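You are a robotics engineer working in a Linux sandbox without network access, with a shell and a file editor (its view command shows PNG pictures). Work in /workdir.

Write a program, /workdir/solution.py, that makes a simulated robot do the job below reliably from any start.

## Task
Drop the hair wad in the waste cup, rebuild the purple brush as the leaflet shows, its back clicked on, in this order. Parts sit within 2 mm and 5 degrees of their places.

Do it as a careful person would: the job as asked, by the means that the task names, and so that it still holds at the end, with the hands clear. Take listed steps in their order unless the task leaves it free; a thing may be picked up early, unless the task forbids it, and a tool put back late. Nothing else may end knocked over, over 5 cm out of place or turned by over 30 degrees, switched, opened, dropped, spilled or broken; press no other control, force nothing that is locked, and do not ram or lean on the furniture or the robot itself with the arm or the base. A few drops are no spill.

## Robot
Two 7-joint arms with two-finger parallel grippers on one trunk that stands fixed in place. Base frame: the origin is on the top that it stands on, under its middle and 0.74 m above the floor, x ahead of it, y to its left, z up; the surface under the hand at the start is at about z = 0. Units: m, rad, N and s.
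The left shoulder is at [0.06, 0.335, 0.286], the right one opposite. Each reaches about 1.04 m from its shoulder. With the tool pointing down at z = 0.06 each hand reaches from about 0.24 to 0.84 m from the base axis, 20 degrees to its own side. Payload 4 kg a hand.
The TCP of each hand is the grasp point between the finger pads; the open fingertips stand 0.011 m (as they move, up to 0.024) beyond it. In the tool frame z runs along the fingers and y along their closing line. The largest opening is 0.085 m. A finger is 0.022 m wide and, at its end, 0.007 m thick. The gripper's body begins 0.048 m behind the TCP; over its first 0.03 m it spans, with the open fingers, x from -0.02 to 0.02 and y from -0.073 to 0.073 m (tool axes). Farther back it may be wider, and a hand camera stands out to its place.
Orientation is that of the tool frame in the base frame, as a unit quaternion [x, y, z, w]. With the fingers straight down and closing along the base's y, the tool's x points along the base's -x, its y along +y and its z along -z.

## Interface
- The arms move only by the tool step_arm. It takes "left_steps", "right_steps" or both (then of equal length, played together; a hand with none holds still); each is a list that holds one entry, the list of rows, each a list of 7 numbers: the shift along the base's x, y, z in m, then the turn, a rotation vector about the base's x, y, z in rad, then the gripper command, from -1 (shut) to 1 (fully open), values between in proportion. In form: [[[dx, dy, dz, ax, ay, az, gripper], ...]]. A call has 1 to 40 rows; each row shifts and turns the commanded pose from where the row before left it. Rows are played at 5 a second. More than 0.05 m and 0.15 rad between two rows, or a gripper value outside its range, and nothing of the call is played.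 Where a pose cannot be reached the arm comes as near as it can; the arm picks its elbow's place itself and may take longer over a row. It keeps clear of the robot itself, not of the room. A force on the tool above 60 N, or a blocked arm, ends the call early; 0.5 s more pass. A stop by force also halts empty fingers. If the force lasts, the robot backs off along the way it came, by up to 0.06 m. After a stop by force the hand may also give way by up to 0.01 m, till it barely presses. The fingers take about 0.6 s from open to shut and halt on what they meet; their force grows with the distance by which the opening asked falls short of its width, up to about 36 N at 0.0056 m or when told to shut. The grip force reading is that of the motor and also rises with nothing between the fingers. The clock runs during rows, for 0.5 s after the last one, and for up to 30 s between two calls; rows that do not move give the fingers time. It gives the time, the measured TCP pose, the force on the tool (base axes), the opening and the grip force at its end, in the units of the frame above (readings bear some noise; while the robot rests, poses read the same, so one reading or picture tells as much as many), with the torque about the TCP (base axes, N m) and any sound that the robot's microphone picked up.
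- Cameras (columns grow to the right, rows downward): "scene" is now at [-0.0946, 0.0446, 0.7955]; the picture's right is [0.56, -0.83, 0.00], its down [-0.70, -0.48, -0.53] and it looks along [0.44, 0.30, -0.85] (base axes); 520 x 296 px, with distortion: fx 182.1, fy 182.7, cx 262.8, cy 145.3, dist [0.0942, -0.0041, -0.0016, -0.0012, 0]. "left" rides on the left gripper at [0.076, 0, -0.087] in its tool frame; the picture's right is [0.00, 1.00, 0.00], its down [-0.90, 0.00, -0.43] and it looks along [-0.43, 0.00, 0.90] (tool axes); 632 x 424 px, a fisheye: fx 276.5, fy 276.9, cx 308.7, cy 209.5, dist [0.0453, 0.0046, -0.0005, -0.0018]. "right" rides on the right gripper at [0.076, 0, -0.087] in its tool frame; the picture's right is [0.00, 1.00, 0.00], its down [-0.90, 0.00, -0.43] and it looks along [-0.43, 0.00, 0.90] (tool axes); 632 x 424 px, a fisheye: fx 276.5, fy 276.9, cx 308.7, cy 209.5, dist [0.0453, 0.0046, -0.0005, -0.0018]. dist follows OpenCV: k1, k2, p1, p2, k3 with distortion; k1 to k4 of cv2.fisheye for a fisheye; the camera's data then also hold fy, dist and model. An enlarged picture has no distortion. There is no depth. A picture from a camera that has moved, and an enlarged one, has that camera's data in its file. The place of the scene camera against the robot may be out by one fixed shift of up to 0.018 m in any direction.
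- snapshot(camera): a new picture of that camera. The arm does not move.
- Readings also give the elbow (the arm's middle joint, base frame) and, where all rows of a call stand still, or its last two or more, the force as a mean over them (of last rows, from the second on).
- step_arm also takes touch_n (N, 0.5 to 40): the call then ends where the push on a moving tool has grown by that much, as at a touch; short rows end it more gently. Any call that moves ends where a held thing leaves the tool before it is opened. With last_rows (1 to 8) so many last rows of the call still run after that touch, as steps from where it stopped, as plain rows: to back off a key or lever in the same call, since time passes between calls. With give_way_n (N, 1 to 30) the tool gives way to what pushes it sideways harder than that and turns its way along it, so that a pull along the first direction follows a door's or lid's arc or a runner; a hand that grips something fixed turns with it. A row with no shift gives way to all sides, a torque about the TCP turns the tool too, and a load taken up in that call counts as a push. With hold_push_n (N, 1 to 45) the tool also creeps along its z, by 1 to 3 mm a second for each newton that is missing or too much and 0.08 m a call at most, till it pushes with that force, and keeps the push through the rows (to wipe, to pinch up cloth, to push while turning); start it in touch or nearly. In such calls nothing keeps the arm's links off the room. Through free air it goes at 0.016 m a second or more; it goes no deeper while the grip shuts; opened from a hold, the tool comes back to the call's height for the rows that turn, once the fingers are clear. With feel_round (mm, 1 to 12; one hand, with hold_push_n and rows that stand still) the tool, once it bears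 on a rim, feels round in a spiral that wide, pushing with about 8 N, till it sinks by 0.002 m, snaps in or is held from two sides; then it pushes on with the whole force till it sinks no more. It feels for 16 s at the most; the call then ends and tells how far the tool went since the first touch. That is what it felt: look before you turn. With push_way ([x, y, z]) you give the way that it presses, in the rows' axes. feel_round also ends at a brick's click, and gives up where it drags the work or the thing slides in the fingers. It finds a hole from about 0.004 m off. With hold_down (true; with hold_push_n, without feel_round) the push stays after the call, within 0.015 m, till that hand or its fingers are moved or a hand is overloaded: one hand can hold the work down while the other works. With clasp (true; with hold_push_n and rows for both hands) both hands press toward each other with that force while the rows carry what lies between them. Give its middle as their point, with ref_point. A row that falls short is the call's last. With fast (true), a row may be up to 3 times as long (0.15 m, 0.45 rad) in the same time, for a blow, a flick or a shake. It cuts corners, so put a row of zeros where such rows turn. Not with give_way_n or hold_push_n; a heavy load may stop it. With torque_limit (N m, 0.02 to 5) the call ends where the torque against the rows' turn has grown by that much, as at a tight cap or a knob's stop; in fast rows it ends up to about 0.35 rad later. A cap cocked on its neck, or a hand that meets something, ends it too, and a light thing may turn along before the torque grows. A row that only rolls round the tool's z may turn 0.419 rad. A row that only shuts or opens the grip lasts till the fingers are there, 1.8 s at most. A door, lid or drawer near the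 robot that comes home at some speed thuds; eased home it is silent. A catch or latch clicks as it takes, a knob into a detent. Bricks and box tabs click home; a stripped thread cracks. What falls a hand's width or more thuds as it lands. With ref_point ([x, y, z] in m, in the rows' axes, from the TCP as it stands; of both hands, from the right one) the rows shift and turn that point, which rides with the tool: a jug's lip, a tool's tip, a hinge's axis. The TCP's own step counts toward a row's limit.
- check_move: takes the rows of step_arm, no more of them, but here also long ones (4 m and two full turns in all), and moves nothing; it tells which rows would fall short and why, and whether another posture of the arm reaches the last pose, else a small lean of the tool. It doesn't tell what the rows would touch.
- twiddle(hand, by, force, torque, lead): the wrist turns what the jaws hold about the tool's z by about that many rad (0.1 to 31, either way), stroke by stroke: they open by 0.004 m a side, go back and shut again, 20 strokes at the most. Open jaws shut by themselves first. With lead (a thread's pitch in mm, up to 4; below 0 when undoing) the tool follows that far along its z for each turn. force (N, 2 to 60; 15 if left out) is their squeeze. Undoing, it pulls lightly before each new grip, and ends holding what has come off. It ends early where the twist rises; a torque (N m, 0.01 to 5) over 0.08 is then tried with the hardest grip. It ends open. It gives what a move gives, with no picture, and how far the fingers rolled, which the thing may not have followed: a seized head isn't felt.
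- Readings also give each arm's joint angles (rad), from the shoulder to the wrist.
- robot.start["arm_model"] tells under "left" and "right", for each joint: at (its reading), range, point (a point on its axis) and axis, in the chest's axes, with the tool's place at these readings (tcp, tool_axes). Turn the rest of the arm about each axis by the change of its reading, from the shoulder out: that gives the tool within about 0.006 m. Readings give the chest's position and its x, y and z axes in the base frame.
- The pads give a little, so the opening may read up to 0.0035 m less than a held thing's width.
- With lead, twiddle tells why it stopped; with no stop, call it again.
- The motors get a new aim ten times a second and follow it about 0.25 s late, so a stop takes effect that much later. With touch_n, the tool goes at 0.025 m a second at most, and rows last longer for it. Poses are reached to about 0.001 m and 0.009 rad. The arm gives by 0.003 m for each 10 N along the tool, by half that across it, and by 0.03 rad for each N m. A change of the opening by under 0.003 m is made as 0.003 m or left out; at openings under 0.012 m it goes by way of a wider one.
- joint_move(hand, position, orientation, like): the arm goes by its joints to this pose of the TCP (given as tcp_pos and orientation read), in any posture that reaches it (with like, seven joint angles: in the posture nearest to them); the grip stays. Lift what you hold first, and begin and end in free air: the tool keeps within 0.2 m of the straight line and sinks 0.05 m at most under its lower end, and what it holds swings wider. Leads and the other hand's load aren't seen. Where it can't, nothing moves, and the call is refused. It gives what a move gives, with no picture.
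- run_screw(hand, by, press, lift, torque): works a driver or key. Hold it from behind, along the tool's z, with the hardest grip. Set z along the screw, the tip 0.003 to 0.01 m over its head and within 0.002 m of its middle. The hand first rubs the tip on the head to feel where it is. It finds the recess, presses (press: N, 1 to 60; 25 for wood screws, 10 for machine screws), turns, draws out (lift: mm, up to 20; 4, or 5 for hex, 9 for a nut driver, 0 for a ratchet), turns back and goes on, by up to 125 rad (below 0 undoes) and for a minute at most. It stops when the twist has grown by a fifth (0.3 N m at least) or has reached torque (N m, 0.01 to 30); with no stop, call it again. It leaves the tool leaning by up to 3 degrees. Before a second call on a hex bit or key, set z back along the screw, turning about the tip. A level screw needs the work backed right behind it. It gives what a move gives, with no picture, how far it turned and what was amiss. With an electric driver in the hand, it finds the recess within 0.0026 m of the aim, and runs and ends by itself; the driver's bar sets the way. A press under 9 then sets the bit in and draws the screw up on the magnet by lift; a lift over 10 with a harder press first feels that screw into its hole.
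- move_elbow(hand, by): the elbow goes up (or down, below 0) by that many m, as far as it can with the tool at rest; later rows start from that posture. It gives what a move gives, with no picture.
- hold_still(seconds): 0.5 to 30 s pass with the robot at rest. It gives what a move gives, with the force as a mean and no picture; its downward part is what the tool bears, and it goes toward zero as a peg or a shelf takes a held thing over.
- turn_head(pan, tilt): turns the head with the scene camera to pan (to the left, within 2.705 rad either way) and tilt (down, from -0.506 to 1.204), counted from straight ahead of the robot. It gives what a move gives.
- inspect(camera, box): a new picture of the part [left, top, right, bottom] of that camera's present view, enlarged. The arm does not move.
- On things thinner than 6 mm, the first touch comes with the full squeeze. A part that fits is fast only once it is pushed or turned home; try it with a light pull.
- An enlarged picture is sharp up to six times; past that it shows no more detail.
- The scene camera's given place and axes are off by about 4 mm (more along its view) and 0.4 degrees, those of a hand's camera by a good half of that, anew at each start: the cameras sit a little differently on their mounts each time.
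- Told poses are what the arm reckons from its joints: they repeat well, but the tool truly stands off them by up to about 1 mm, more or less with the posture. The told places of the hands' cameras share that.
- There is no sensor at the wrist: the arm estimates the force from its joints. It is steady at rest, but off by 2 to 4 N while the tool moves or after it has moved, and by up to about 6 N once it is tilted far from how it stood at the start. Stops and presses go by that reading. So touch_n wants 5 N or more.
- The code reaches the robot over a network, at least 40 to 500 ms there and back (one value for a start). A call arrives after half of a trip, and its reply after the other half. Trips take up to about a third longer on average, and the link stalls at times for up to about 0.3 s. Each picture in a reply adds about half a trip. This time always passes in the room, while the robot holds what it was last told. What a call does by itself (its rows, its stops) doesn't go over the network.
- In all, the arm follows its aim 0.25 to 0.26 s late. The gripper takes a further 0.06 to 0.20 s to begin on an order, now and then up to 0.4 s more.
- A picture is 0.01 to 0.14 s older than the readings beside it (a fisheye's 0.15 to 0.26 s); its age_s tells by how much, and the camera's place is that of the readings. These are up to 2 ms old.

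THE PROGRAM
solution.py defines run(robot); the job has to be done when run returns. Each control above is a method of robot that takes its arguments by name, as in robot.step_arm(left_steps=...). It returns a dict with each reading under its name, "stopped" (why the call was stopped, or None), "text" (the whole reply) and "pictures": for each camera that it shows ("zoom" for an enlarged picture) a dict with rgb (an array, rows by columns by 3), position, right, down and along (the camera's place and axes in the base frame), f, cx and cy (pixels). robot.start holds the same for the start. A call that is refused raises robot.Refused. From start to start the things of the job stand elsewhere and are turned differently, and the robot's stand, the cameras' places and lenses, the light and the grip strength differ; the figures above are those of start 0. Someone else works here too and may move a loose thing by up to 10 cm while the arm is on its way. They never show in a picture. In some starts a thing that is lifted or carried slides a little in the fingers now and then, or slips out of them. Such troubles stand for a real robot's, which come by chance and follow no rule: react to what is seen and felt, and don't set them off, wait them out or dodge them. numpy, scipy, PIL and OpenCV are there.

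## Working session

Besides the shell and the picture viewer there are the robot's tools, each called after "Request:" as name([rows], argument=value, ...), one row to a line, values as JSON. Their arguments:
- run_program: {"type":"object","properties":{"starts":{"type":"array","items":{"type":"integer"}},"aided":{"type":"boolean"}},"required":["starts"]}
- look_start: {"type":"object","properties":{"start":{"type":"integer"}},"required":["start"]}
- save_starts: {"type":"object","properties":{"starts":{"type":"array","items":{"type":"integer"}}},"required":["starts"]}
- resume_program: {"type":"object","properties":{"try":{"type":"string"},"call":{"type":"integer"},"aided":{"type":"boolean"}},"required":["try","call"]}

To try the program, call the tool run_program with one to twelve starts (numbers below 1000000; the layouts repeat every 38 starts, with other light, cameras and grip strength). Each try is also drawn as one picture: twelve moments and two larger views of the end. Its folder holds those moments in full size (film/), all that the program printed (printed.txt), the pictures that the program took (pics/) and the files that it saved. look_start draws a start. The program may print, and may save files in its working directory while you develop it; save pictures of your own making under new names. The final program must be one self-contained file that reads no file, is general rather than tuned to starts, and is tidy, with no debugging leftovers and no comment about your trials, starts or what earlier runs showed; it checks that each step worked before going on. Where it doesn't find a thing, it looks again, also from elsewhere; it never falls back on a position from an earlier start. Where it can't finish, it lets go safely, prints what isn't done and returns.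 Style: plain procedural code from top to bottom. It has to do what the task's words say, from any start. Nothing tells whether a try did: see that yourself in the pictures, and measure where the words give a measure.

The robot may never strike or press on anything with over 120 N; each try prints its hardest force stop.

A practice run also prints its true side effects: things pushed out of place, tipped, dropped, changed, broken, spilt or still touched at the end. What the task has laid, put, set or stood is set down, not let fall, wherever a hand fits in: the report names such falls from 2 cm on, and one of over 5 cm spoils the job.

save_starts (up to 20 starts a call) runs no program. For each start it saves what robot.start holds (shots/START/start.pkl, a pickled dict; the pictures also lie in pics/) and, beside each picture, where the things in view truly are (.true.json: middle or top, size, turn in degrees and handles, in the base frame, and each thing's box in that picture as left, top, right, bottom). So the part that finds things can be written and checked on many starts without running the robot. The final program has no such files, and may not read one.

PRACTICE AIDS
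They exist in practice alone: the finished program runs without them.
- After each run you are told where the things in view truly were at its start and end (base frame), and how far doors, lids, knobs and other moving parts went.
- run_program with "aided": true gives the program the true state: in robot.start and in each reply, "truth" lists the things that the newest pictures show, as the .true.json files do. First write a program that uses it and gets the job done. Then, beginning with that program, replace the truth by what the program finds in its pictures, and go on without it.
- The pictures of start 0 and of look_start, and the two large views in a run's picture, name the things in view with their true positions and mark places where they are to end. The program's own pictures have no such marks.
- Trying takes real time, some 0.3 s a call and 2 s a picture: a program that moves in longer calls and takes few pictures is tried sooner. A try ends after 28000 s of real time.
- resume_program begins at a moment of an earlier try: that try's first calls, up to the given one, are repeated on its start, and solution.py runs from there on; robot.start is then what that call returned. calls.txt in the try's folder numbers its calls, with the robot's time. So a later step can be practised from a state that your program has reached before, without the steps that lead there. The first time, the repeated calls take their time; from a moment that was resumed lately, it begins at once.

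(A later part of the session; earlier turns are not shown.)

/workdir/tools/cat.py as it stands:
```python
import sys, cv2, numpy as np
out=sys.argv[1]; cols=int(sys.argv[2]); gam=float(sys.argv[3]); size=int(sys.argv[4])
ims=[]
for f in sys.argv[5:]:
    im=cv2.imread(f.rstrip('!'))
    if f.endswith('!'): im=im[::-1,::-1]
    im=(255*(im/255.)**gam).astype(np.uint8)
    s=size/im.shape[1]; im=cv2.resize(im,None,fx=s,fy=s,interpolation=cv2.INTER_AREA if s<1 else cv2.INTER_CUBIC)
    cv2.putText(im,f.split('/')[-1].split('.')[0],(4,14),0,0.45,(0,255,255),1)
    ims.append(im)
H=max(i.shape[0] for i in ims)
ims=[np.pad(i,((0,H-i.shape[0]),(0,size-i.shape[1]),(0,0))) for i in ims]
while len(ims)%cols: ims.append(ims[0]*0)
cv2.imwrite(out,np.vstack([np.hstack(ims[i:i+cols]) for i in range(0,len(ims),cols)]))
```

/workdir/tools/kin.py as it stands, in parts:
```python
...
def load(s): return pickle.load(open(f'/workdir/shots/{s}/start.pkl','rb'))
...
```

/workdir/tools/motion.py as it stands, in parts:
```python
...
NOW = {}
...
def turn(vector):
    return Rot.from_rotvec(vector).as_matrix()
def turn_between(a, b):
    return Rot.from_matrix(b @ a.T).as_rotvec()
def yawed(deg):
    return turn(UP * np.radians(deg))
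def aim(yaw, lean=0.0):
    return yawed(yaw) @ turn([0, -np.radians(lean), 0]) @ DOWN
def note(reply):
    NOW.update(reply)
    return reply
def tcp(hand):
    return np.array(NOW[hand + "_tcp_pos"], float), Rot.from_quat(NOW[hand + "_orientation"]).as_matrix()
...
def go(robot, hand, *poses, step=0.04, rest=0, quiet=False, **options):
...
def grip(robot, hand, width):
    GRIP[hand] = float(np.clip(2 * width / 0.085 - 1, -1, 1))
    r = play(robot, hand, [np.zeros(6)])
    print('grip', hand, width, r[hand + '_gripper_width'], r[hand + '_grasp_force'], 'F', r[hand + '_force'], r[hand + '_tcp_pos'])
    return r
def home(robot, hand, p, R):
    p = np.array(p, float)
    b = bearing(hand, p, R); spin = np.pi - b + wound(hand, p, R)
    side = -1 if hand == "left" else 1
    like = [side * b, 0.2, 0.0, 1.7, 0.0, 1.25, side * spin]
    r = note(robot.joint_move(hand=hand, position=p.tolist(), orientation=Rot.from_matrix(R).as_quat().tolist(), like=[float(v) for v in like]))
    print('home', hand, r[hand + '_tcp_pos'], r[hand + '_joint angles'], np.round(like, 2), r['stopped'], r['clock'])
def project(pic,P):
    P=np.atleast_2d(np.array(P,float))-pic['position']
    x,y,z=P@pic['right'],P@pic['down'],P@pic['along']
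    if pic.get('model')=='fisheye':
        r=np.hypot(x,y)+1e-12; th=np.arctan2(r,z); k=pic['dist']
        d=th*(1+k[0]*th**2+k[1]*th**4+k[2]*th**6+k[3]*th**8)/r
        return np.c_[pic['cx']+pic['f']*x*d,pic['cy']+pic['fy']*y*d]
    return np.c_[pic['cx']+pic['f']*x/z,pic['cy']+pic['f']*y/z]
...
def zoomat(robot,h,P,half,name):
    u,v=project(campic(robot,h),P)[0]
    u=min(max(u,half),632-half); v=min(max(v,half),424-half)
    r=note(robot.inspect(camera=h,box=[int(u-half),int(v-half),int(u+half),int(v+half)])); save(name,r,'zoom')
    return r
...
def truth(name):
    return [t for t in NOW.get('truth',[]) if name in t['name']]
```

View /workdir/view/a.png

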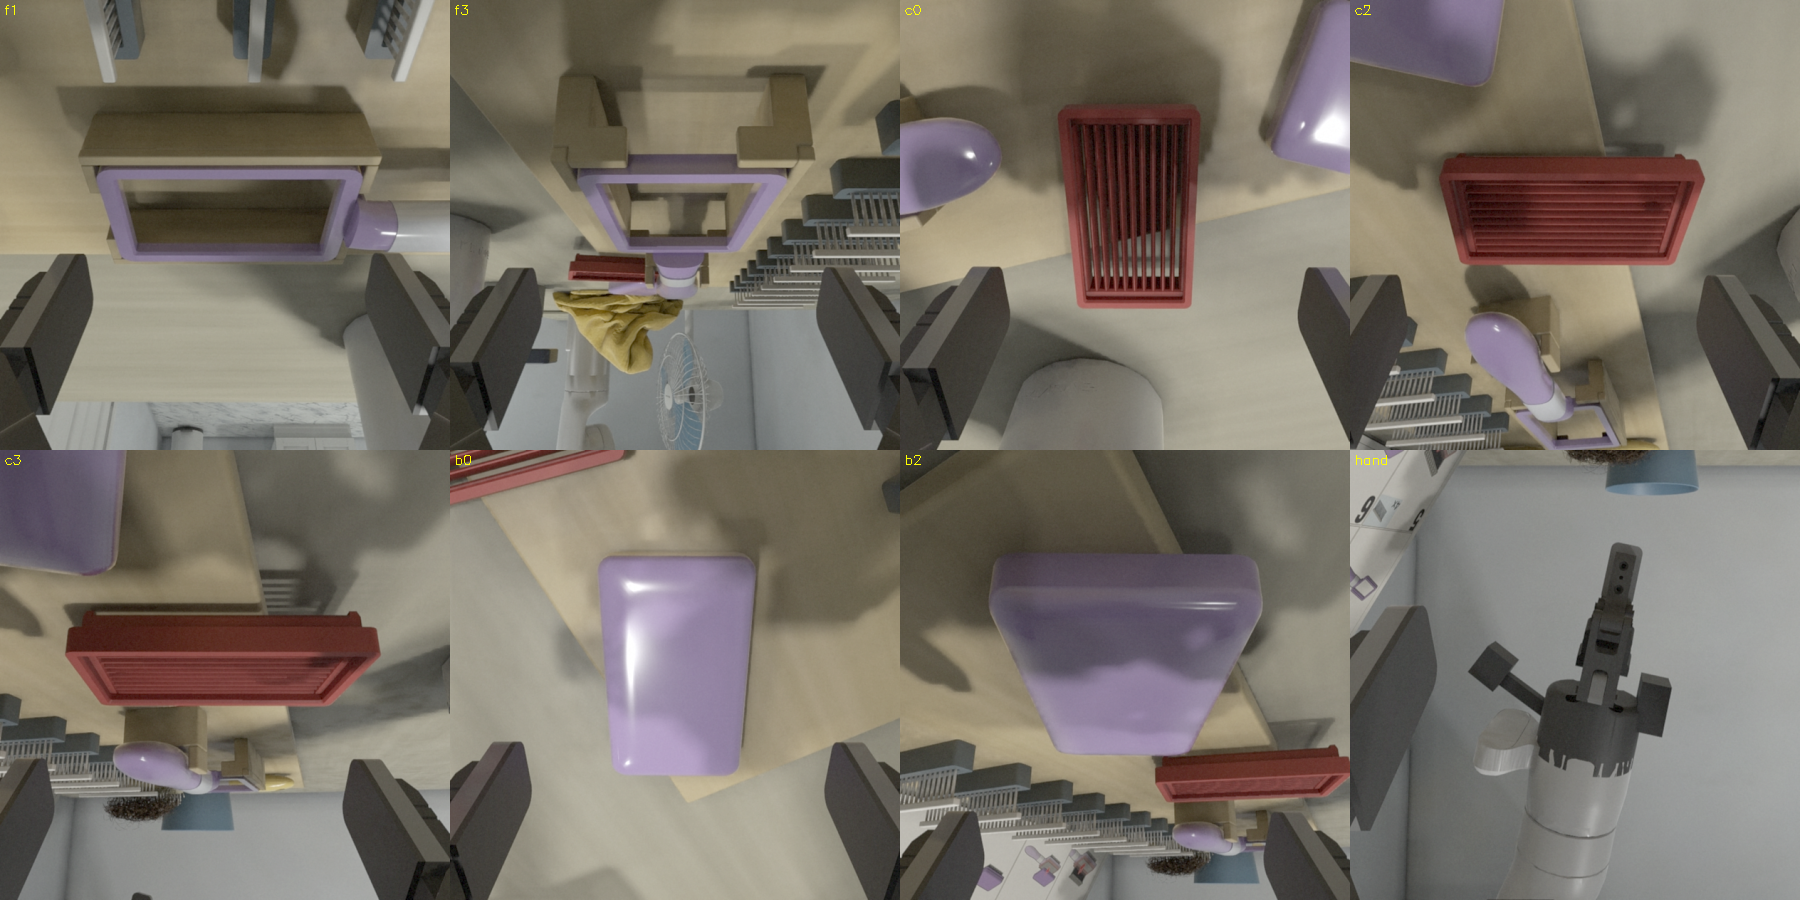

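```bash
cd /workdir
cat > tools/vis.py <<'E'
import numpy as np, cv2, pickle
from scipy.spatial.transform import Rotation as Rot
from scipy.optimize import least_squares
from scipy.ndimage import map_coordinates, gaussian_filter1d
from motion import project, turn, yawed
def corrected(pic, m):
    A=np.c_[pic['right'],pic['down'],pic['along']]
    U,_,Vt=np.linalg.svd(A); A=U@Vt
    B=A@turn(m[3:]); c=dict(pic); c['position']=pic['position']+A@m[:3]
    c['right'],c['down'],c['along']=B.T
    return c
def outline(rings, eye, hole=False, n=24, spare=0.007, sides=(0,1,2,3)):
    rings=np.array(rings); pts=[];tan=[];out=[];ids=[]
    for s in sides:
        ax=s%2; sg=1 if s<2 else -1
        lean=(rings[:,ax]-sg*eye[ax])/(eye[2]-rings[:,2])
        ring=rings[np.argmin(lean) if hole else np.argmax(lean)]
        k=n if ax else int(n*0.6)
        P=np.zeros((k,3)); P[:,ax]=sg*ring[ax]; P[:,2]=ring[2]; P[:,1-ax]=np.linspace(-1,1,k)*(rings[:,1-ax].min()-spare)
        T=np.zeros((k,3)); T[:,1-ax]=1; O=np.zeros((k,3)); O[:,ax]=-sg if hole else sg
        pts.append(P);tan.append(T);out.append(O);ids+= [s]*k
    return np.vstack(pts),np.vstack(tan),np.vstack(out),np.array(ids)
def redness(c): return (c[...,0]-np.maximum(c[...,1],c[...,2]))/(c[...,0]+c[...,1]+20)
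def purpleness(c): return (c[...,2]-c[...,1])/(c[...,2]+c[...,1]+20)
def find_edges(pic,P,T,O,tint,span,least=0.05):
    uv=project(pic,P); t=project(pic,P+1e-3*T)-uv; t/=np.linalg.norm(t,axis=1)[:,None]
    n=np.c_[-t[:,1],t[:,0]]; n*=np.sign(np.sum(n*(project(pic,P+1e-3*O)-uv),1))[:,None]
    s=np.arange(-span-6,span+6.1,0.5); a=np.arange(-3,3.1,1.5)
    G=(uv[:,None,None]+s[None,:,None,None]*n[:,None,None]+a[None,None,:,None]*t[:,None,None]).astype(np.float32)
    img=pic['rgb'].astype(np.float32)
    prof=cv2.remap(img,G[...,0].reshape(len(P),-1),G[...,1].reshape(len(P),-1),cv2.INTER_LINEAR,borderMode=cv2.BORDER_REPLICATE).reshape(len(P),len(s),len(a),3).mean(2)
    f=gaussian_filter1d(tint(prof),2,axis=1)
    drop=f[:,6:-18]-f[:,18:-6]
    i=np.argmax(drop,1); r=np.arange(len(P)); strength=drop[r,i]
    w=prof[r[:,None],(i+12)[:,None]+np.arange(-10,11)]
    w=(w/255)**2.2
    ins,outs=w[:,:3].mean(1),w[:,-3:].mean(1); d=ins-outs
    share=np.clip(np.einsum('ijk,ik->ij',w-outs[:,None],d)/(np.sum(d*d,1)[:,None]+1e-12),0,1)
    off=s[i+12]+(share.sum(1)-10.5)*0.5
    e=uv+off[:,None]*n; H,W=img.shape[:2]
    ok=(strength>least)&(e[:,0]>6)&(e[:,1]>6)&(e[:,0]<W-7)&(e[:,1]<H-7)
    return e,n,ok
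E
cat > tools/cal1.py <<'E'
import sys; sys.path.insert(0,'/workdir/tools')
from vis import *
L=lambda f: pickle.load(open('/workdir/runs/'+f+'.pkl','rb'))
def draw(pic,e,ok,uv,name):
    im=(255*(pic['rgb']/255.)**0.6).astype(np.uint8)[...,::-1].copy()
    for p,o,q in zip(e,ok,uv):
        cv2.circle(im,(int(p[0]*16),int(p[1]*16)),24,(0,255,0) if o else (0,0,255),1,cv2.LINE_AA,4)
        cv2.circle(im,(int(q[0]*16),int(q[1]*16)),8,(255,255,0),-1,cv2.LINE_AA,4)
    cv2.imwrite(name,im)
def solve(pics,model,x0,tint,prior,tag,spans=(25,12,6,4,4)):
    x=np.array(x0,float); x0=x.copy()
    for span in spans:
        obs=[]
        for pic in pics:
            c=corrected(pic,x[:6]); R=turn(x[9:12]*[1,1,0])@yawed(np.degrees(x[11])); eye=(c['position']-x[6:9])@R
            P,T,O,ids=model(x[12:],eye)
            e,n,ok=find_edges(c,P@R.T+x[6:9],T@R.T,O@R.T,tint,span); obs.append((eye,e,n,ok,ids))
        def res(x,split=False):
            out=[]
            for pic,(eye,e,n,ok,ids) in zip(pics,obs):
                c=corrected(pic,x[:6]); R=turn(x[9:12]*[1,1,0])@yawed(np.degrees(x[11]))
                uv=project(c,model(x[12:],eye)[0]@R.T+x[6:9]); r=np.sum((uv-e)*n,1)
                out.append((r,uv) if split else r[ok])
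            return out if split else np.concatenate(out+[(x-x0)/prior])
        x=least_squares(res,x,loss='soft_l1',f_scale=span/4,x_scale=1e-3).x
    for k,((r,uv),(eye,e,n,ok,ids)) in enumerate(zip(res(x,True),obs)):
        print(k,'f',pics[k]['f'],' '.join('%d:%.1f/%.1f(%d)'%(i,np.median(r[ok&(ids==i)]),np.std(r[ok&(ids==i)]),(ok&(ids==i)).sum()) for i in np.unique(ids) if (ok&(ids==i)).sum()>3))
        draw(pics[k],e,ok,uv,f'/workdir/view/{tag}{k}.png')
    print('cam',np.round(x[:6]*1000,2),'pose',np.round(x[6:9]*1000,2),np.round(np.degrees(x[9:12]),2),'dims',np.round(x[12:]*1000,2))
    return x
def join(*parts):
    return [np.concatenate([p[i]+(4*k if i==3 else 0) for k,p in enumerate(parts)]) for i in range(4)]
if __name__=='__main__':
    def frame(d,eye):
        return join(outline([[d[0],d[1],0]],eye,sides=(1,3)),outline([[d[2],d[3],0],[d[4],d[5],-0.0015],[d[4],d[5],-d[6]]],eye,hole=True,spare=0.004))
    pics=[L('006_start0/f%d'%i) for i in range(6)]+[L('005_start0/frame2'),L('004_start0/framez')]
    solve(pics,frame,[0]*6+[.245,.4695,.04,0,0,np.pi/2]+[.049,.029,.043,.024,.042,.023,.006],purpleness,np.array([.003]*3+[.005]*3+[.01]*3+[.001,.001,.1]+[.002]*7),'f')
    def cush(d,eye):
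        return outline([[d[0],d[1],0.008],[d[0],d[1],d[2]],[d[3],d[4],-0.008]],eye)
    pics=[L('006_start0/c%d'%i) for i in (0,1,2,4)]
    x=solve(pics,cush,[0]*6+[.198,.26,.02,0,0,np.radians(165)]+[.0455,.026,-.002,.041,.022],redness,np.array([.003]*3+[.005]*3+[.01]*3+[.001,.001,.1]+[.002]*5),'c')
    def back(d,eye):
        a=np.linspace(0,np.pi/2,7)
        return outline([[d[0]-d[2]*(1-np.cos(t)),d[1]-d[2]*(1-np.cos(t)),0.007-d[2]*(1-np.sin(t))] for t in a]+[[d[0],d[1],-.007]],eye,spare=0.003)
    pics=[L('006_start0/b%d'%i) for i in (0,1,2)]
    solve(pics,back,list(x[:6])+[.211,.145,.019,0,0,np.radians(-118)]+[.049,.029,.004],purpleness,np.array([.00001]*6+[.01]*3+[.001,.001,.1]+[.002]*3),'b')
E
python3 tools/cal1.py; python3 tools/cat.py view/a.png 3 1 632 view/f0.png view/f2.png view/f3.png view/c0.png view/c2.png view/b1.png
```

```text
0 f 581.2 1:-0.0/0.2(24) 3:0.5/0.6(24) 4:-0.1/0.8(14) 5:0.2/0.5(24) 6:0.1/1.2(14) 7:-0.4/0.2(24)
1 f 570.8 1:0.2/0.4(24) 3:0.1/0.6(24) 4:-0.5/1.3(13) 5:-0.7/0.3(24) 6:0.3/2.3(13) 7:0.4/0.1(24)
2 f 578.3 1:0.6/1.2(24) 3:-0.4/0.4(24) 4:-0.2/0.8(14) 5:-1.0/0.8(24) 6:0.1/0.2(14) 7:0.5/0.4(24)
3 f 576.2 1:-0.8/0.3(24) 3:-0.2/0.2(24) 4:0.1/0.2(14) 5:6.3/1.9(21) 6:0.9/1.4(14) 7:-0.9/0.7(21)
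4 f 527.1 1:-1.9/1.3(24) 3:0.1/0.6(24) 4:-0.1/0.3(14) 5:-0.2/0.2(24) 6:-0.4/2.7(14) 7:0.4/0.4(24)
5 f 557.6 1:0.7/0.4(24) 3:-0.1/0.5(24) 4:0.3/0.4(14) 5:0.4/0.4(24) 6:0.1/0.2(14) 7:0.2/0.3(24)
6 f 716.6 1:0.2/0.5(24) 3:0.8/0.9(24) 4:-0.4/0.8(14) 5:-0.5/0.8(24) 6:-0.4/0.3(14) 7:0.2/0.8(24)
7 f 536.0 1:-1.6/1.0(24) 3:0.6/0.3(24) 4:0.1/0.2(14) 5:-0.9/0.4(24) 6:0.1/0.4(14) 7:0.2/0.4(24)
cam [-0.73 -1.87 -4.69 -1.86 -7.81  4.51] pose [245.63 469.86  40.83] [-2.000e-02 -2.000e-02  8.985e+01] dims [48.97 29.28 42.56 24.3  42.95 23.97  6.25]
0 f 574.6 0:0.2/0.1(14) 1:0.4/0.2(24) 2:-0.2/0.3(14) 3:-0.3/0.2(24)
1 f 574.6 0:0.3/0.1(14) 1:-0.2/0.1(24) 2:0.0/0.3(14) 3:0.2/0.2(24)
2 f 577.2 0:-0.6/0.1(14) 1:-0.1/0.3(24) 2:0.5/0.2(14) 3:-0.1/0.2(24)
3 f 525.9 0:0.1/0.1(14) 1:-0.1/0.2(24) 2:-0.2/0.2(14) 3:0.2/0.2(24)
cam [-1.   -0.85  2.42  0.87  2.88 -3.68] pose [198.38 258.91  19.35] [-1.0000e-02 -5.0000e-02  1.6521e+02] dims [45.74 26.04 -0.19 41.   19.77]
0 f 584.8 0:0.5/0.2(14) 1:-0.7/0.2(24) 2:1.5/0.4(14) 3:-0.1/0.4(24)
1 f 568.5 0:-0.9/0.4(14) 1:0.5/2.8(24) 2:-2.3/1.2(14) 3:1.2/0.3(24)
2 f 557.6 0:0.4/0.4(14) 1:1.0/1.0(24) 2:-0.0/0.5(14) 3:-0.4/1.1(24)
cam [-1.07 -0.85  2.42  0.87  2.88 -3.68] pose [211.57 143.88  17.36] [-2.3000e-01 -8.0000e-02 -1.1809e+02] dims [47.92 28.41  2.4 ]
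```

View /workdir/view/a.png

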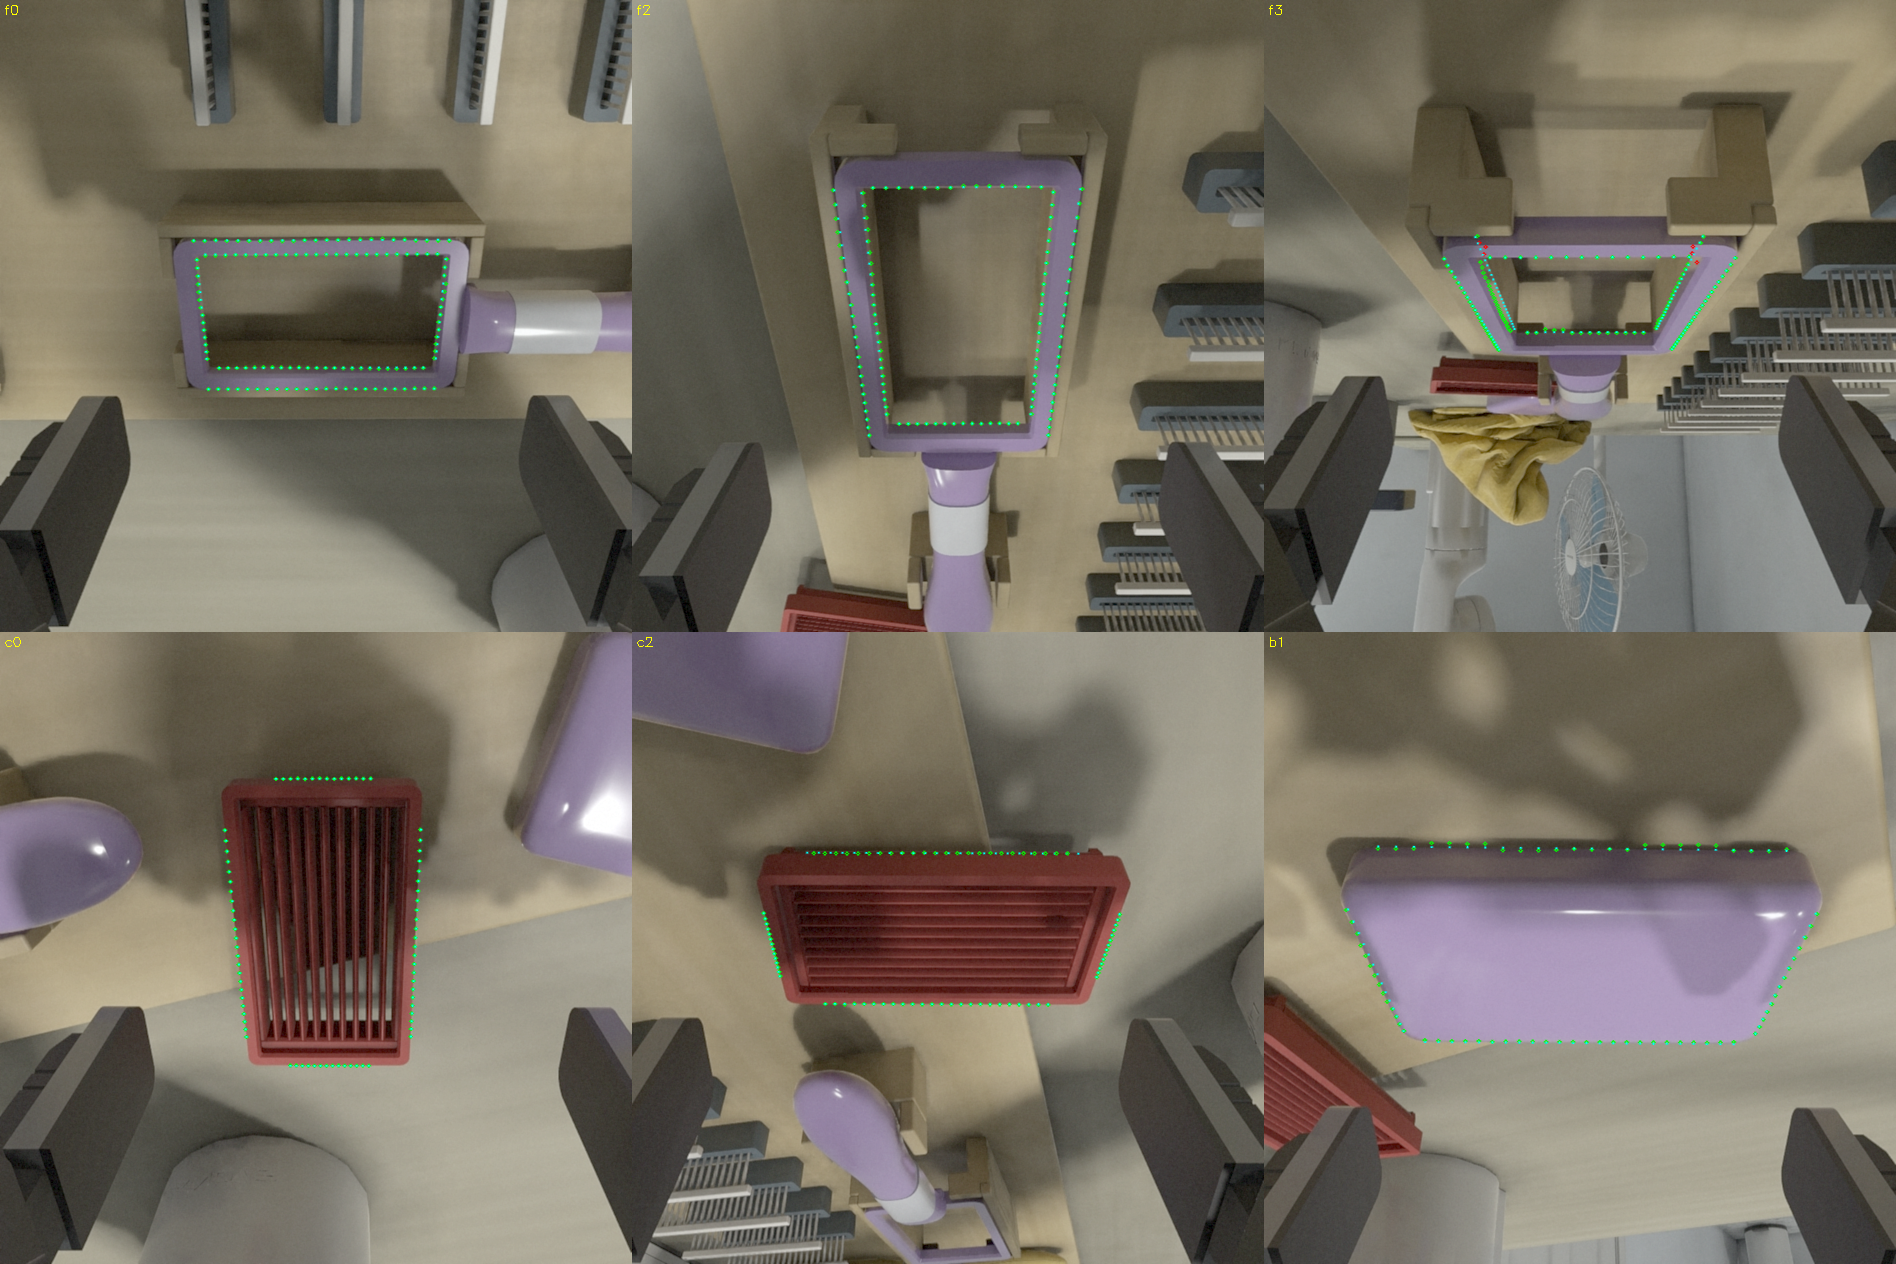

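```bash
cd /workdir
cat > tools/e4.py <<'E'
def tip(p,R,w=0.0):
    return np.array(p,float)-R[:,2]*(0.024 if w<0.02 else 0.0195)
def fine(robot,h,p,R,tol=0.0003):
    for i in range(6):
        q,Q=tcp(h)
        if np.linalg.norm((q-p)[:2])<tol*1.5 and np.linalg.norm(turn_between(Q,R))<0.006: break
        go(robot,h,(p,R),quiet=True)
    q,Q=tcp(h); print('fine',i,np.round((q-p)*1000,1),np.round(turn_between(R,Q)*1000))
def tell(robot,*names):
    note(robot.snapshot(camera='scene'))
    for n in names:
        for t in truth(n): print('   T',t['name'],t.get('centre'),t.get('yaw'),t.get('tilt'),t.get('foot_top_z'))
def run(robot):
    note(robot.start)
    home(robot,'left',[0.36,0.55,0.22],aim(-150,0))
    R=aim(-180,0)
    go(robot,'left',([0.373,0.615,0.13],R),rest=2); zoomat(robot,'left',[0.373,0.615,0.05],130,'wad0')
    go(robot,'left',([0.373,0.615,0.067],R),touch_n=8)
    grip(robot,'left',0.0)
    zoomat(robot,'left',[0.373,0.615,0.05],130,'wad1')
    for z in (0.072,0.08,0.1,0.13):
        go(robot,'left',([0.373,0.615,z],R),step=0.005)
    tell(robot,'wad','hairbrush')
    zoomat(robot,'left',[0.373,0.615,0.11],160,'wad2')
    go(robot,'left',([0.33,0.723,0.13],R),([0.33,0.723,0.085],R),step=0.02)
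    grip(robot,'left',0.06)
    go(robot,'left',([0.33,0.723,0.17],R),rest=2)
    zoomat(robot,'left',[0.33,0.723,0.03],130,'wad3')
    tell(robot,'wad','cup')
    home(robot,'right',[0.3,0.1,0.22],aim(-105,0))
    R=aim(-15,0); C=np.array([0.198,0.259,0.020])
    grip(robot,'right',0.07)
    go(robot,'right',(tip(C+[0,0,.06],R,1),R)); fine(robot,'right',tip(C+[0,0,.02],R,1),R)
    go(robot,'right',(tip(C+[0,0,.001],R,1),R),touch_n=8)
    grip(robot,'right',0.0)
    go(robot,'right',(tip(C+[0,0,.04],R,1),R),rest=2)
    zoomat(robot,'right',C+[0,0,.04],160,'cr')
    tell(robot,'cushion')
    R=aim(-90,0); S=np.array([0.42,0.0,0.008])
    go(robot,'right',(tip([0.22,0.15,0.09],R,1),R),(tip(S+[0,0,.07],R,1),R),(tip(S+[0,0,.006],R,1),R))
    go(robot,'right',(tip(S+[0,0,-.004],R,1),R),step=0.002,touch_n=6)
    grip(robot,'right',0.07)
    go(robot,'right',(tip(S+[0,0,.1],R,1),R),([0.35,-0.25,0.25],R))
    tell(robot,'cushion')
    S=np.array(truth('cushion')[0]['centre'])
    R=aim(-90,12)
    grip(robot,'left',0.07)
    go(robot,'left',(tip(S+[0,0,.1],R,1),R),rest=2)
    zoomat(robot,'left',S,130,'cl0')
    go(robot,'left',(tip(S+[0,0,.02],R,1),R));fine(robot,'left',tip(S+[0,0,.015],R,1),R)
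    go(robot,'left',(tip(S+[0,0,.0032],R,1),R),touch_n=8)
    grip(robot,'left',0.0)
    F=np.array([0.2455,0.4697,0.040])
    go(robot,'left',(tip(S+[0,0,.08],R,1),R),(tip(F+[0,0,.05],R,1),R),(tip(F+[0,0,.016],R,1),R)); fine(robot,'left',tip(F+[0,0,.014],R,1),R)
    zoomat(robot,'left',F+[0,0,.01],160,'cl1')
    tell(robot,'cushion')
    go(robot,'left',(tip(F+[0,0,-.002],R,1),R),step=0.002,touch_n=8)
    print(NOW['text'][:100])
    tell(robot,'cushion')
    grip(robot,'left',0.065)
    go(robot,'left',(tip(F+[0,0,.04],R,1),R),rest=2)
    zoomat(robot,'left',F,130,'cl2')
    tell(robot,'cushion','handle')
    for k in range(3):
        P=np.array([0.352,0.505-0.042*k,0.0375]); R=aim(-180,12)
        grip(robot,'left',0.02)
        go(robot,'left',(tcp('left')[0]*[1,1,0]+[0,0,.11],tcp('left')[1]),(tip(P+[0,0,.03],R),R),rest=2)
        zoomat(robot,'left',P,110,'r%da'%k)
        fine(robot,'left',tip(P+[0,0,.008],R),R)
        go(robot,'left',(tip(P,R),R),step=0.004)
        grip(robot,'left',0.0)
        go(robot,'left',(tip(P+[0,0,.055],R),R),step=0.01,rest=1)
        zoomat(robot,'left',P+[0.01,0,.045],110,'r%db'%k)
        R=aim(-90,12); Q=F+[-0.0189+0.0042*k,0,0.008+0.0255]
        go(robot,'left',(tip(Q+[0,0,.02],R),R)); fine(robot,'left',tip(Q+[0,0,.002],R),R)
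        zoomat(robot,'left',Q+[0,0.02,-0.015],110,'r%dc'%k)
        go(robot,'left',(tip(Q+[0,0,-.0215],R),R),step=0.003,touch_n=6)
        zoomat(robot,'left',Q+[0,0.02,-0.02],110,'r%dd'%k)
        grip(robot,'left',0.012)
        go(robot,'left',(tip(Q+[0,0,.01],R),R),step=0.01,rest=1)
        zoomat(robot,'left',F,130,'r%de'%k)
        for t in truth('pin row'):
            if t['centre'][0]<0.3: print('   T',t)
E
cat tools/motion.py tools/e4.py > solution.py
```

```text
(no output)
```

Request:
run_program(starts=[0], aided=true)

```text
start 0: the program ran to its end; ended at 171 s after 119 calls; force stops 0; side effects: none; picture: runs/007_start0/film.png
truly, at the start (base frame, m): hair wad middle [0.373, 0.615, 0.051], turned 0.0 degrees; waste cup top [0.33, 0.723, 0.016], turned -90.0 degrees; red brush cushion middle [0.198, 0.26, 0.02], turned 165.0 degrees; pin row middle [0.352, 0.505, 0.027], turned 0.0 degrees; pin row middle [0.352, 0.463, 0.027], turned 0.0 degrees; pin row middle [0.352, 0.421, 0.027], turned 0.0 degrees; pin row middle [0.352, 0.379, 0.027], turned 0.0 degrees; pin row middle [0.352, 0.337, 0.027], turned 0.0 degrees; pin row middle [0.352, 0.295, 0.027], turned 0.0 degrees; pin row middle [0.352, 0.253, 0.027], turned 0.0 degrees; pin row middle [0.352, 0.211, 0.027], turned 0.0 degrees; pin row middle [0.352, 0.169, 0.027], turned 0.0 degrees; pin row middle [0.352, 0.127, 0.027], turned 0.0 degrees; purple brush back middle [0.211, 0.145, 0.019], turned -118.0 degrees; hairbrush middle [0.3, 0.615, 0.029], turned 0.0 degrees; brush leaflet middle [0.578, 0.422, 0.133], turned -91.0 degrees
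truly, at the end (base frame, m): hair wad middle [0.37, 0.644, 0.051], turned 3.0 degrees; waste cup top [0.33, 0.723, 0.016], turned -90.0 degrees; red brush cushion middle [0.245, 0.47, 0.04], turned 90.0 degrees; pin row middle [0.225, 0.472, 0.047], turned 91.0 degrees; pin row middle [0.23, 0.471, 0.032], turned 90.0 degrees; pin row middle [0.234, 0.47, 0.032], turned 90.0 degrees; pin row middle [0.352, 0.379, 0.027], turned 0.0 degrees; pin row middle [0.352, 0.337, 0.027], turned 0.0 degrees; pin row middle [0.352, 0.295, 0.027], turned 0.0 degrees; pin row middle [0.352, 0.253, 0.027], turned 0.0 degrees; pin row middle [0.352, 0.211, 0.027], turned 0.0 degrees; pin row middle [0.352, 0.169, 0.027], turned 0.0 degrees; pin row middle [0.352, 0.127, 0.027], turned 0.0 degrees; purple brush back middle [0.211, 0.145, 0.019], turned -118.0 degrees; purple brush handle middle [0.245, 0.406, 0.043], turned -90.0 degrees; brush board middle [0.3, 0.425, 0.023], turned -90.0 degrees
sked; the commanded pose now lies on the row's line, as far along as the tool got t 143.5
grip left 0.012 0.012 0.1 F [-0.7, 0.1, 0.8] [0.2305, 0.4742, 0.0945]
go left [0.2308 0.4747 0.107 ] err mm [ 0.6  0.2 -0.3] mrad [-2. -1.  0.] F [1.2, 0.7, -2.6] w 0.012 0.0 q [-0.909, 0.302, -0.024, 2.358, -0.206, 0.656, -0.51]  t 146.8
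   T {'name': 'pin row', 'centre': [0.225, 0.472, 0.047], 'size': [0.082, 0.004, 0.031], 'yaw': 91.0, 'tilt': 19, 'foot_top_z': [0.019, 0.075]}
   T {'name': 'pin row', 'centre': [0.23, 0.471, 0.032], 'size': [0.082, 0.004, 0.031], 'yaw': 90.0, 'tilt': 0, 'foot_top_z': [0.017, 0.048]}
grip left 0.02 0.0199 0.1 F [0.7, 0.8, -1.5] [0.2311, 0.4747, 0.1075]
go left [0.357 0.421 0.091] err mm [ 0.3  0.2 -1.6] mrad [ 6.  1. -1.] F [0.9, 1.3, -0.9] w 0.0199 0.0 q [-0.494, 0.527, -0.335, 2.058, 0.29, 0.81, -0.04]  t 152.5
fine 3 [ 0.1 -0.4  0. ] [ 0. -1. -0.]
go left [0.357 0.421 0.061] err mm [-0.1  0.1  0.6] mrad [-2. -1.  0.] F [0.7, 1.1, 0.8] w 0.0199 0.0 q [-0.475, 0.59, -0.307, 2.08, 0.319, 0.726, -0.063]  t 157.1
grip left 0.0 0.0036 31.9 F [0.6, 1.2, 1.2] [0.357, 0.4212, 0.0618]
go left [0.357 0.421 0.116] err mm [-0.1  0.7 -0.8] mrad [ 0. -1. -0.] F [0.9, -0.6, -0.4] w 0.0036 32.0 q [-0.515, 0.471, -0.351, 2.03, 0.251, 0.887, 0.003]  t 160.3
go left [0.235  0.4747 0.117 ] err mm [-0.4  0.  -0.1] mrad [-0.  2. -5.] F [2.3, -1.4, -1.4] w 0.0036 31.5 q [-0.866, 0.274, 0.016, 2.339, -0.211, 0.705, -0.513]  t 164.3
fine 0 [-0.4  0.  17.9] [-0.  2. -5.]
go left [0.235  0.4747 0.0755] err mm [ 0.4  0.5 16.4] mrad [-3. -0. -1.] F [-0.4, 0.1, -0.3] w 0.0036 31.8 q [-0.902, 0.351, -0.028, 2.367, -0.222, 0.597, -0.499] stopped in row 10 (left hand): the force on the tool changed by as much as was asked; the commanded pose now lies on the row's line, as far along as the tool got t 167.4
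grip left 0.012 0.012 0.2 F [0.4, -0.3, 1.4] [0.2354, 0.4752, 0.0919]
go left [0.235  0.4747 0.107 ] err mm [-0.7 -0.5  0.3] mrad [-0. -0. -1.] F [-0.2, -1.9, -0.8] w 0.012 0.0 q [-0.895, 0.302, -0.019, 2.353, -0.209, 0.661, -0.515]  t 170.3
   T {'name': 'pin row', 'centre': [0.225, 0.472, 0.047], 'size': [0.082, 0.004, 0.031], 'yaw': 91.0, 'tilt': 19, 'foot_top_z': [0.019, 0.075]}
   T {'name': 'pin row', 'centre': [0.23, 0.471, 0.032], 'size': [0.082, 0.004, 0.031], 'yaw': 90.0, 'tilt': 0, 'foot_top_z': [0.017, 0.048]}
   T {'name': 'pin row', 'centre': [0.234, 0.47, 0.032], 'size': [0.082, 0.004, 0.031], 'yaw': 90.0, 'tilt': 0, 'foot_top_z': [0.017, 0.048]}
```

```bash
cd /workdir; R=runs/007_start0; sed -e 's/ q \[[^]]*\]//' -e 's/ mrad \[[^]]*\]//' -e 's/the commanded pose now.*got//' $R/printed.txt | head -72 | cut -c1-190; python3 tools/cat.py view/a.png 4 0.6 450 $R/wad[0-3].png $R/r0c.png $R/r0d.png $R/r0e.png $R/r1c.png
```

```text
home left [0.3602, 0.5496, 0.2197] [-0.782, 0.26, -0.183, 1.864, 0.056, 1.025, 0.049] [-0.63  0.2   0.    1.7   0.    1.25  0.11] None 8.3
go left [0.373 0.615 0.13 ] err mm [-0.3 -0.1  0. ] F [1.2, -2.3, 0.5] w 0.0852 0.1  t 10.2
go left [0.373 0.615 0.067] err mm [-0.1  0.3  0.1] F [0.7, 1.8, 2.3] w 0.0852 0.0  t 14.0
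grip left 0.0 0.0461 34.9 F [-3.2, -3.3, 7.0] [0.3731, 0.6142, 0.0705]
go left [0.373 0.615 0.072] err mm [ 0.3 -0.7 -1.2] F [-2.5, -4.7, 5.1] w 0.0461 34.6  t 17.4
go left [0.373 0.615 0.08 ] err mm [1.5 0.4 5.9] F [-1.7, -4.0, 15.9] w 0.0192 35.9  t 19.0
go left [0.373 0.615 0.1  ] err mm [-2.2  1.4 -8.7] F [1.7, 0.0, -1.3] w 0.0 29.2 stopped in row 3 (left hand): the held thing left the tool; the commanded pose is now the measured one t 20.
go left [0.373 0.615 0.13 ] err mm [ 0.5 -0.6 -0.5] F [-0.2, -1.2, 0.4] w 0.0 29.3  t 22.7
   T hair wad [0.37, 0.644, 0.051] 3.0 0 [0.04, 0.061]
   T hairbrush [0.297, 0.641, 0.029] 3.0 0 [0.012, 0.045]
go left [0.33  0.723 0.085] err mm [-0.4  0.8 -0.1] F [1.1, 0.0, 2.6] w 0.0 28.9  t 25.9
grip left 0.06 0.0607 0.0 F [1.0, -0.1, 2.6] [0.3296, 0.7237, 0.085]
go left [0.33  0.723 0.17 ] err mm [0.2 0.  0.9] F [0.0, -1.1, -0.9] w 0.0607 0.1  t 29.2
   T hair wad [0.37, 0.644, 0.051] 3.0 0 [0.04, 0.061]
   T waste cup None -90.0 None None
   T waste cup [0.33, 0.723, 0.042] -90.0 0 [0.012, 0.072]
home right [0.3001, 0.1006, 0.2202] [1.112, 0.503, 0.08, 1.477, -0.042, 1.159, 0.283] [1.06 0.2  0.   1.7  0.   1.25 0.25] None 36.6
grip right 0.07 0.0703 0.0 F [1.2, 0.2, -0.9] [0.3003, 0.0995, 0.2199]
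go right [0.198  0.259  0.0995] err mm [-0.7  0.1 -0.3] F [-0.4, 0.7, -1.3] w 0.0703 0.0  t 41.3
fine 5 [-0.4  0.2 -0.1] [-1. -6. -1.]
go right [0.198  0.259  0.0405] err mm [ 0.2 -0.5  0.6] F [0.5, 1.5, -1.5] w 0.0703 0.1  t 48.4
grip right 0.0 0.0449 34.2 F [0.0, 1.0, 1.2] [0.1985, 0.2593, 0.0421]
go right [0.198  0.259  0.0795] err mm [-0.3 -0.6 -1.4] F [1.4, 0.9, -2.1] w 0.0449 33.8  t 51.5
   T red brush cushion [0.198, 0.258, 0.056] 165.0 1 [0.048, 0.064]
go right [0.42   0.     0.0335] err mm [ 0.2  0.8 -0.3] F [0.2, 0.6, -1.4] w 0.0449 33.8  t 56.8
go right [0.42   0.     0.0235] err mm [0.4 0.5 6.4] F [0.3, 0.6, -0.6] w 0.0449 33.6 stopped in row 5 (right hand): the force on the tool changed by as much as was asked;  t 58.6
grip right 0.07 0.0708 0.1 F [0.3, 0.8, -1.2] [0.4204, 0.0005, 0.0299]
go right [ 0.35 -0.25  0.25] err mm [ 0.4  1.  -0.1] F [-0.5, 0.5, -1.5] w 0.0708 0.0  t 63.6
   T red brush cushion [0.42, 0.001, 0.008] 90.0 0 [0.0, 0.016]
grip left 0.07 0.0708 0.1 F [-0.3, -1.2, -0.9] [0.3302, 0.723, 0.1706]
go left [0.42   0.0051 0.1271] err mm [-0.2 -0.6 -0.3] F [-0.6, 0.2, -2.5] w 0.0708 0.0  t 70.0
go left [0.42   0.0051 0.0471] err mm [ 0.1  0.3 -0.1] F [0.8, 0.4, 1.7] w 0.0708 0.1  t 71.6
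fine 5 [-0.2 -0.6  0. ] [-0. -2.  5.]
go left [0.42   0.0051 0.0303] err mm [0.1 0.8 0.3] F [1.0, -0.2, 0.2] w 0.0708 0.1  t 78.3
grip left 0.0 0.0449 32.7 F [-0.4, 0.1, 0.4] [0.4204, 0.006, 0.0309]
go left [0.2455 0.4738 0.0751] err mm [-0.3  0.3  0.3] F [1.0, -0.4, 2.0] w 0.0449 33.1  t 84.3
fine 5 [ 0.3 -0.1  0.3] [ 3.  3. -2.]
   T red brush cushion [0.246, 0.467, 0.05] 89.0 1 [0.042, 0.059]
go left [0.2455 0.4738 0.0571] err mm [ 0.2  0.5 10.9] F [0.7, -0.3, 0.7] w 0.0449 33.3 stopped in row 5 (left hand): the force on the tool changed by as much as was asked;  t 91.5
clock: 91.5
left_tcp_pos: [0.2457, 0.4743, 0.068]
left_orientation: [0.703, 0.703, -0.077, 0.08]
lef
   T red brush cushion [0.246, 0.467, 0.045] 89.0 2 [0.035, 0.055]
grip left 0.065 0.0648 0.0 F [0.8, 0.5, -0.8] [0.2465, 0.4736, 0.0681]
go left [0.2455 0.4738 0.0991] err mm [-0.4 -0.1  0.8] F [2.4, -0.9, -0.7] w 0.0648 0.1  t 94.3
   T red brush cushion [0.245, 0.468, 0.044] 90.0 5 [0.032, 0.055]
   T purple brush handle [0.245, 0.405, 0.043] -90.0 0 [0.034, 0.052]
grip left 0.02 0.0197 0.0 F [2.3, -0.7, -0.7] [0.245, 0.4737, 0.0996]
go left [0.357 0.505 0.091] err mm [-0.2 -0.5 -0.9] F [-1.2, -0.4, 0.6] w 0.0197 0.1  t 100.5
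fine 4 [ 0.1  0.2 -0.2] [-4. -1. -4.]
go left [0.357 0.505 0.061] err mm [-0.4 -0.6  0.3] F [-0.5, -1.2, -0.2] w 0.0197 0.1  t 105.8
grip left 0.0 0.0036 31.9 F [-0.3, -1.1, -0.2] [0.3564, 0.5044, 0.0611]
go left [0.357 0.505 0.116] err mm [0.4 0.  0. ] F [0.6, 1.4, -0.3] w 0.0036 31.8  t 109.2
go left [0.2266 0.4747 0.117 ] err mm [ 0.2 -0.2  0.7] F [1.7, 1.3, -0.2] w 0.0036 31.7  t 113.2
fine 0 [ 0.2 -0.2 18.7] [ 1. -5. -2.]
go left [0.2266 0.4747 0.0755] err mm [ 0.6  0.2 19.9] F [-0.4, 0.4, 2.9] w 0.0036 31.3 stopped in row 10 (left hand): the force on the tool changed by as much as was asked;  t 116.3
grip left 0.012 0.012 0.0 F [-0.1, 0.2, 1.7] [0.2271, 0.4749, 0.0955]
go left [0.2266 0.4747 0.107 ] err mm [ 0.1 -0.5 -0.6] F [0.4, 0.6, -2.3] w 0.012 0.0  t 119.1
   T {'name': 'pin row', 'centre': [0.227, 0.47, 0.051], 'size': [0.082, 0.004, 0.031], 'yaw': 91.0, 'tilt': 15, 'foot_top_z': [0.026, 0.076]}
grip left 0.02 0.0199 0.2 F [0.3, 0.5, -2.4] [0.2266, 0.4741, 0.1063]
go left [0.357 0.463 0.091] err mm [-0.4  0.  -0.5] F [-0.4, -0.4, -1.7] w 0.0199 0.0  t 124.8
fine 2 [0.2 0.1 0.2] [4. 1. 2.]
go left [0.357 0.463 0.061] err mm [ 0.   0.1 -0.5] F [0.8, -0.9, -0.9] w 0.0199 0.0  t 128.4
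grip left 0.0 0.0036 32.2 F [0.8, -0.5, -0.7] [0.3573, 0.463, 0.0608]
go left [0.357 0.463 0.116] err mm [-0.6  0.1  0.1] F [0.4, -1.9, -1.1] w 0.0036 31.7  t 131.8
go left [0.2308 0.4747 0.117 ] err mm [-0.6 -0.4  0.7] F [1.7, -0.7, -0.7] w 0.0036 31.2  t 135.8
fine 5 [ 0.6 -0.2  0.6] [-9. -1. -6.]
go left [0.2308 0.4747 0.0755] err mm [-0.4 -0.6 18.9] F [-0.3, -0.9, 0.3] w 0.0036 32.0 stopped in row 4 (left hand): the force on the tool changed by as much as was asked;  t 143.5
grip left 0.012 0.012 0.1 F [-0.7, 0.1, 0.8] [0.2305, 0.4742, 0.0945]
go left [0.2308 0.4747 0.107 ] err mm [ 0.6  0.2 -0.3] F [1.2, 0.7, -2.6] w 0.012 0.0  t 146.8
   T {'name': 'pin row', 'centre': [0.225, 0.472, 0.047], 'size': [0.082, 0.004, 0.031], 'yaw': 91.0, 'tilt': 19, 'foot_top_z': [0.019, 0.075]}
```

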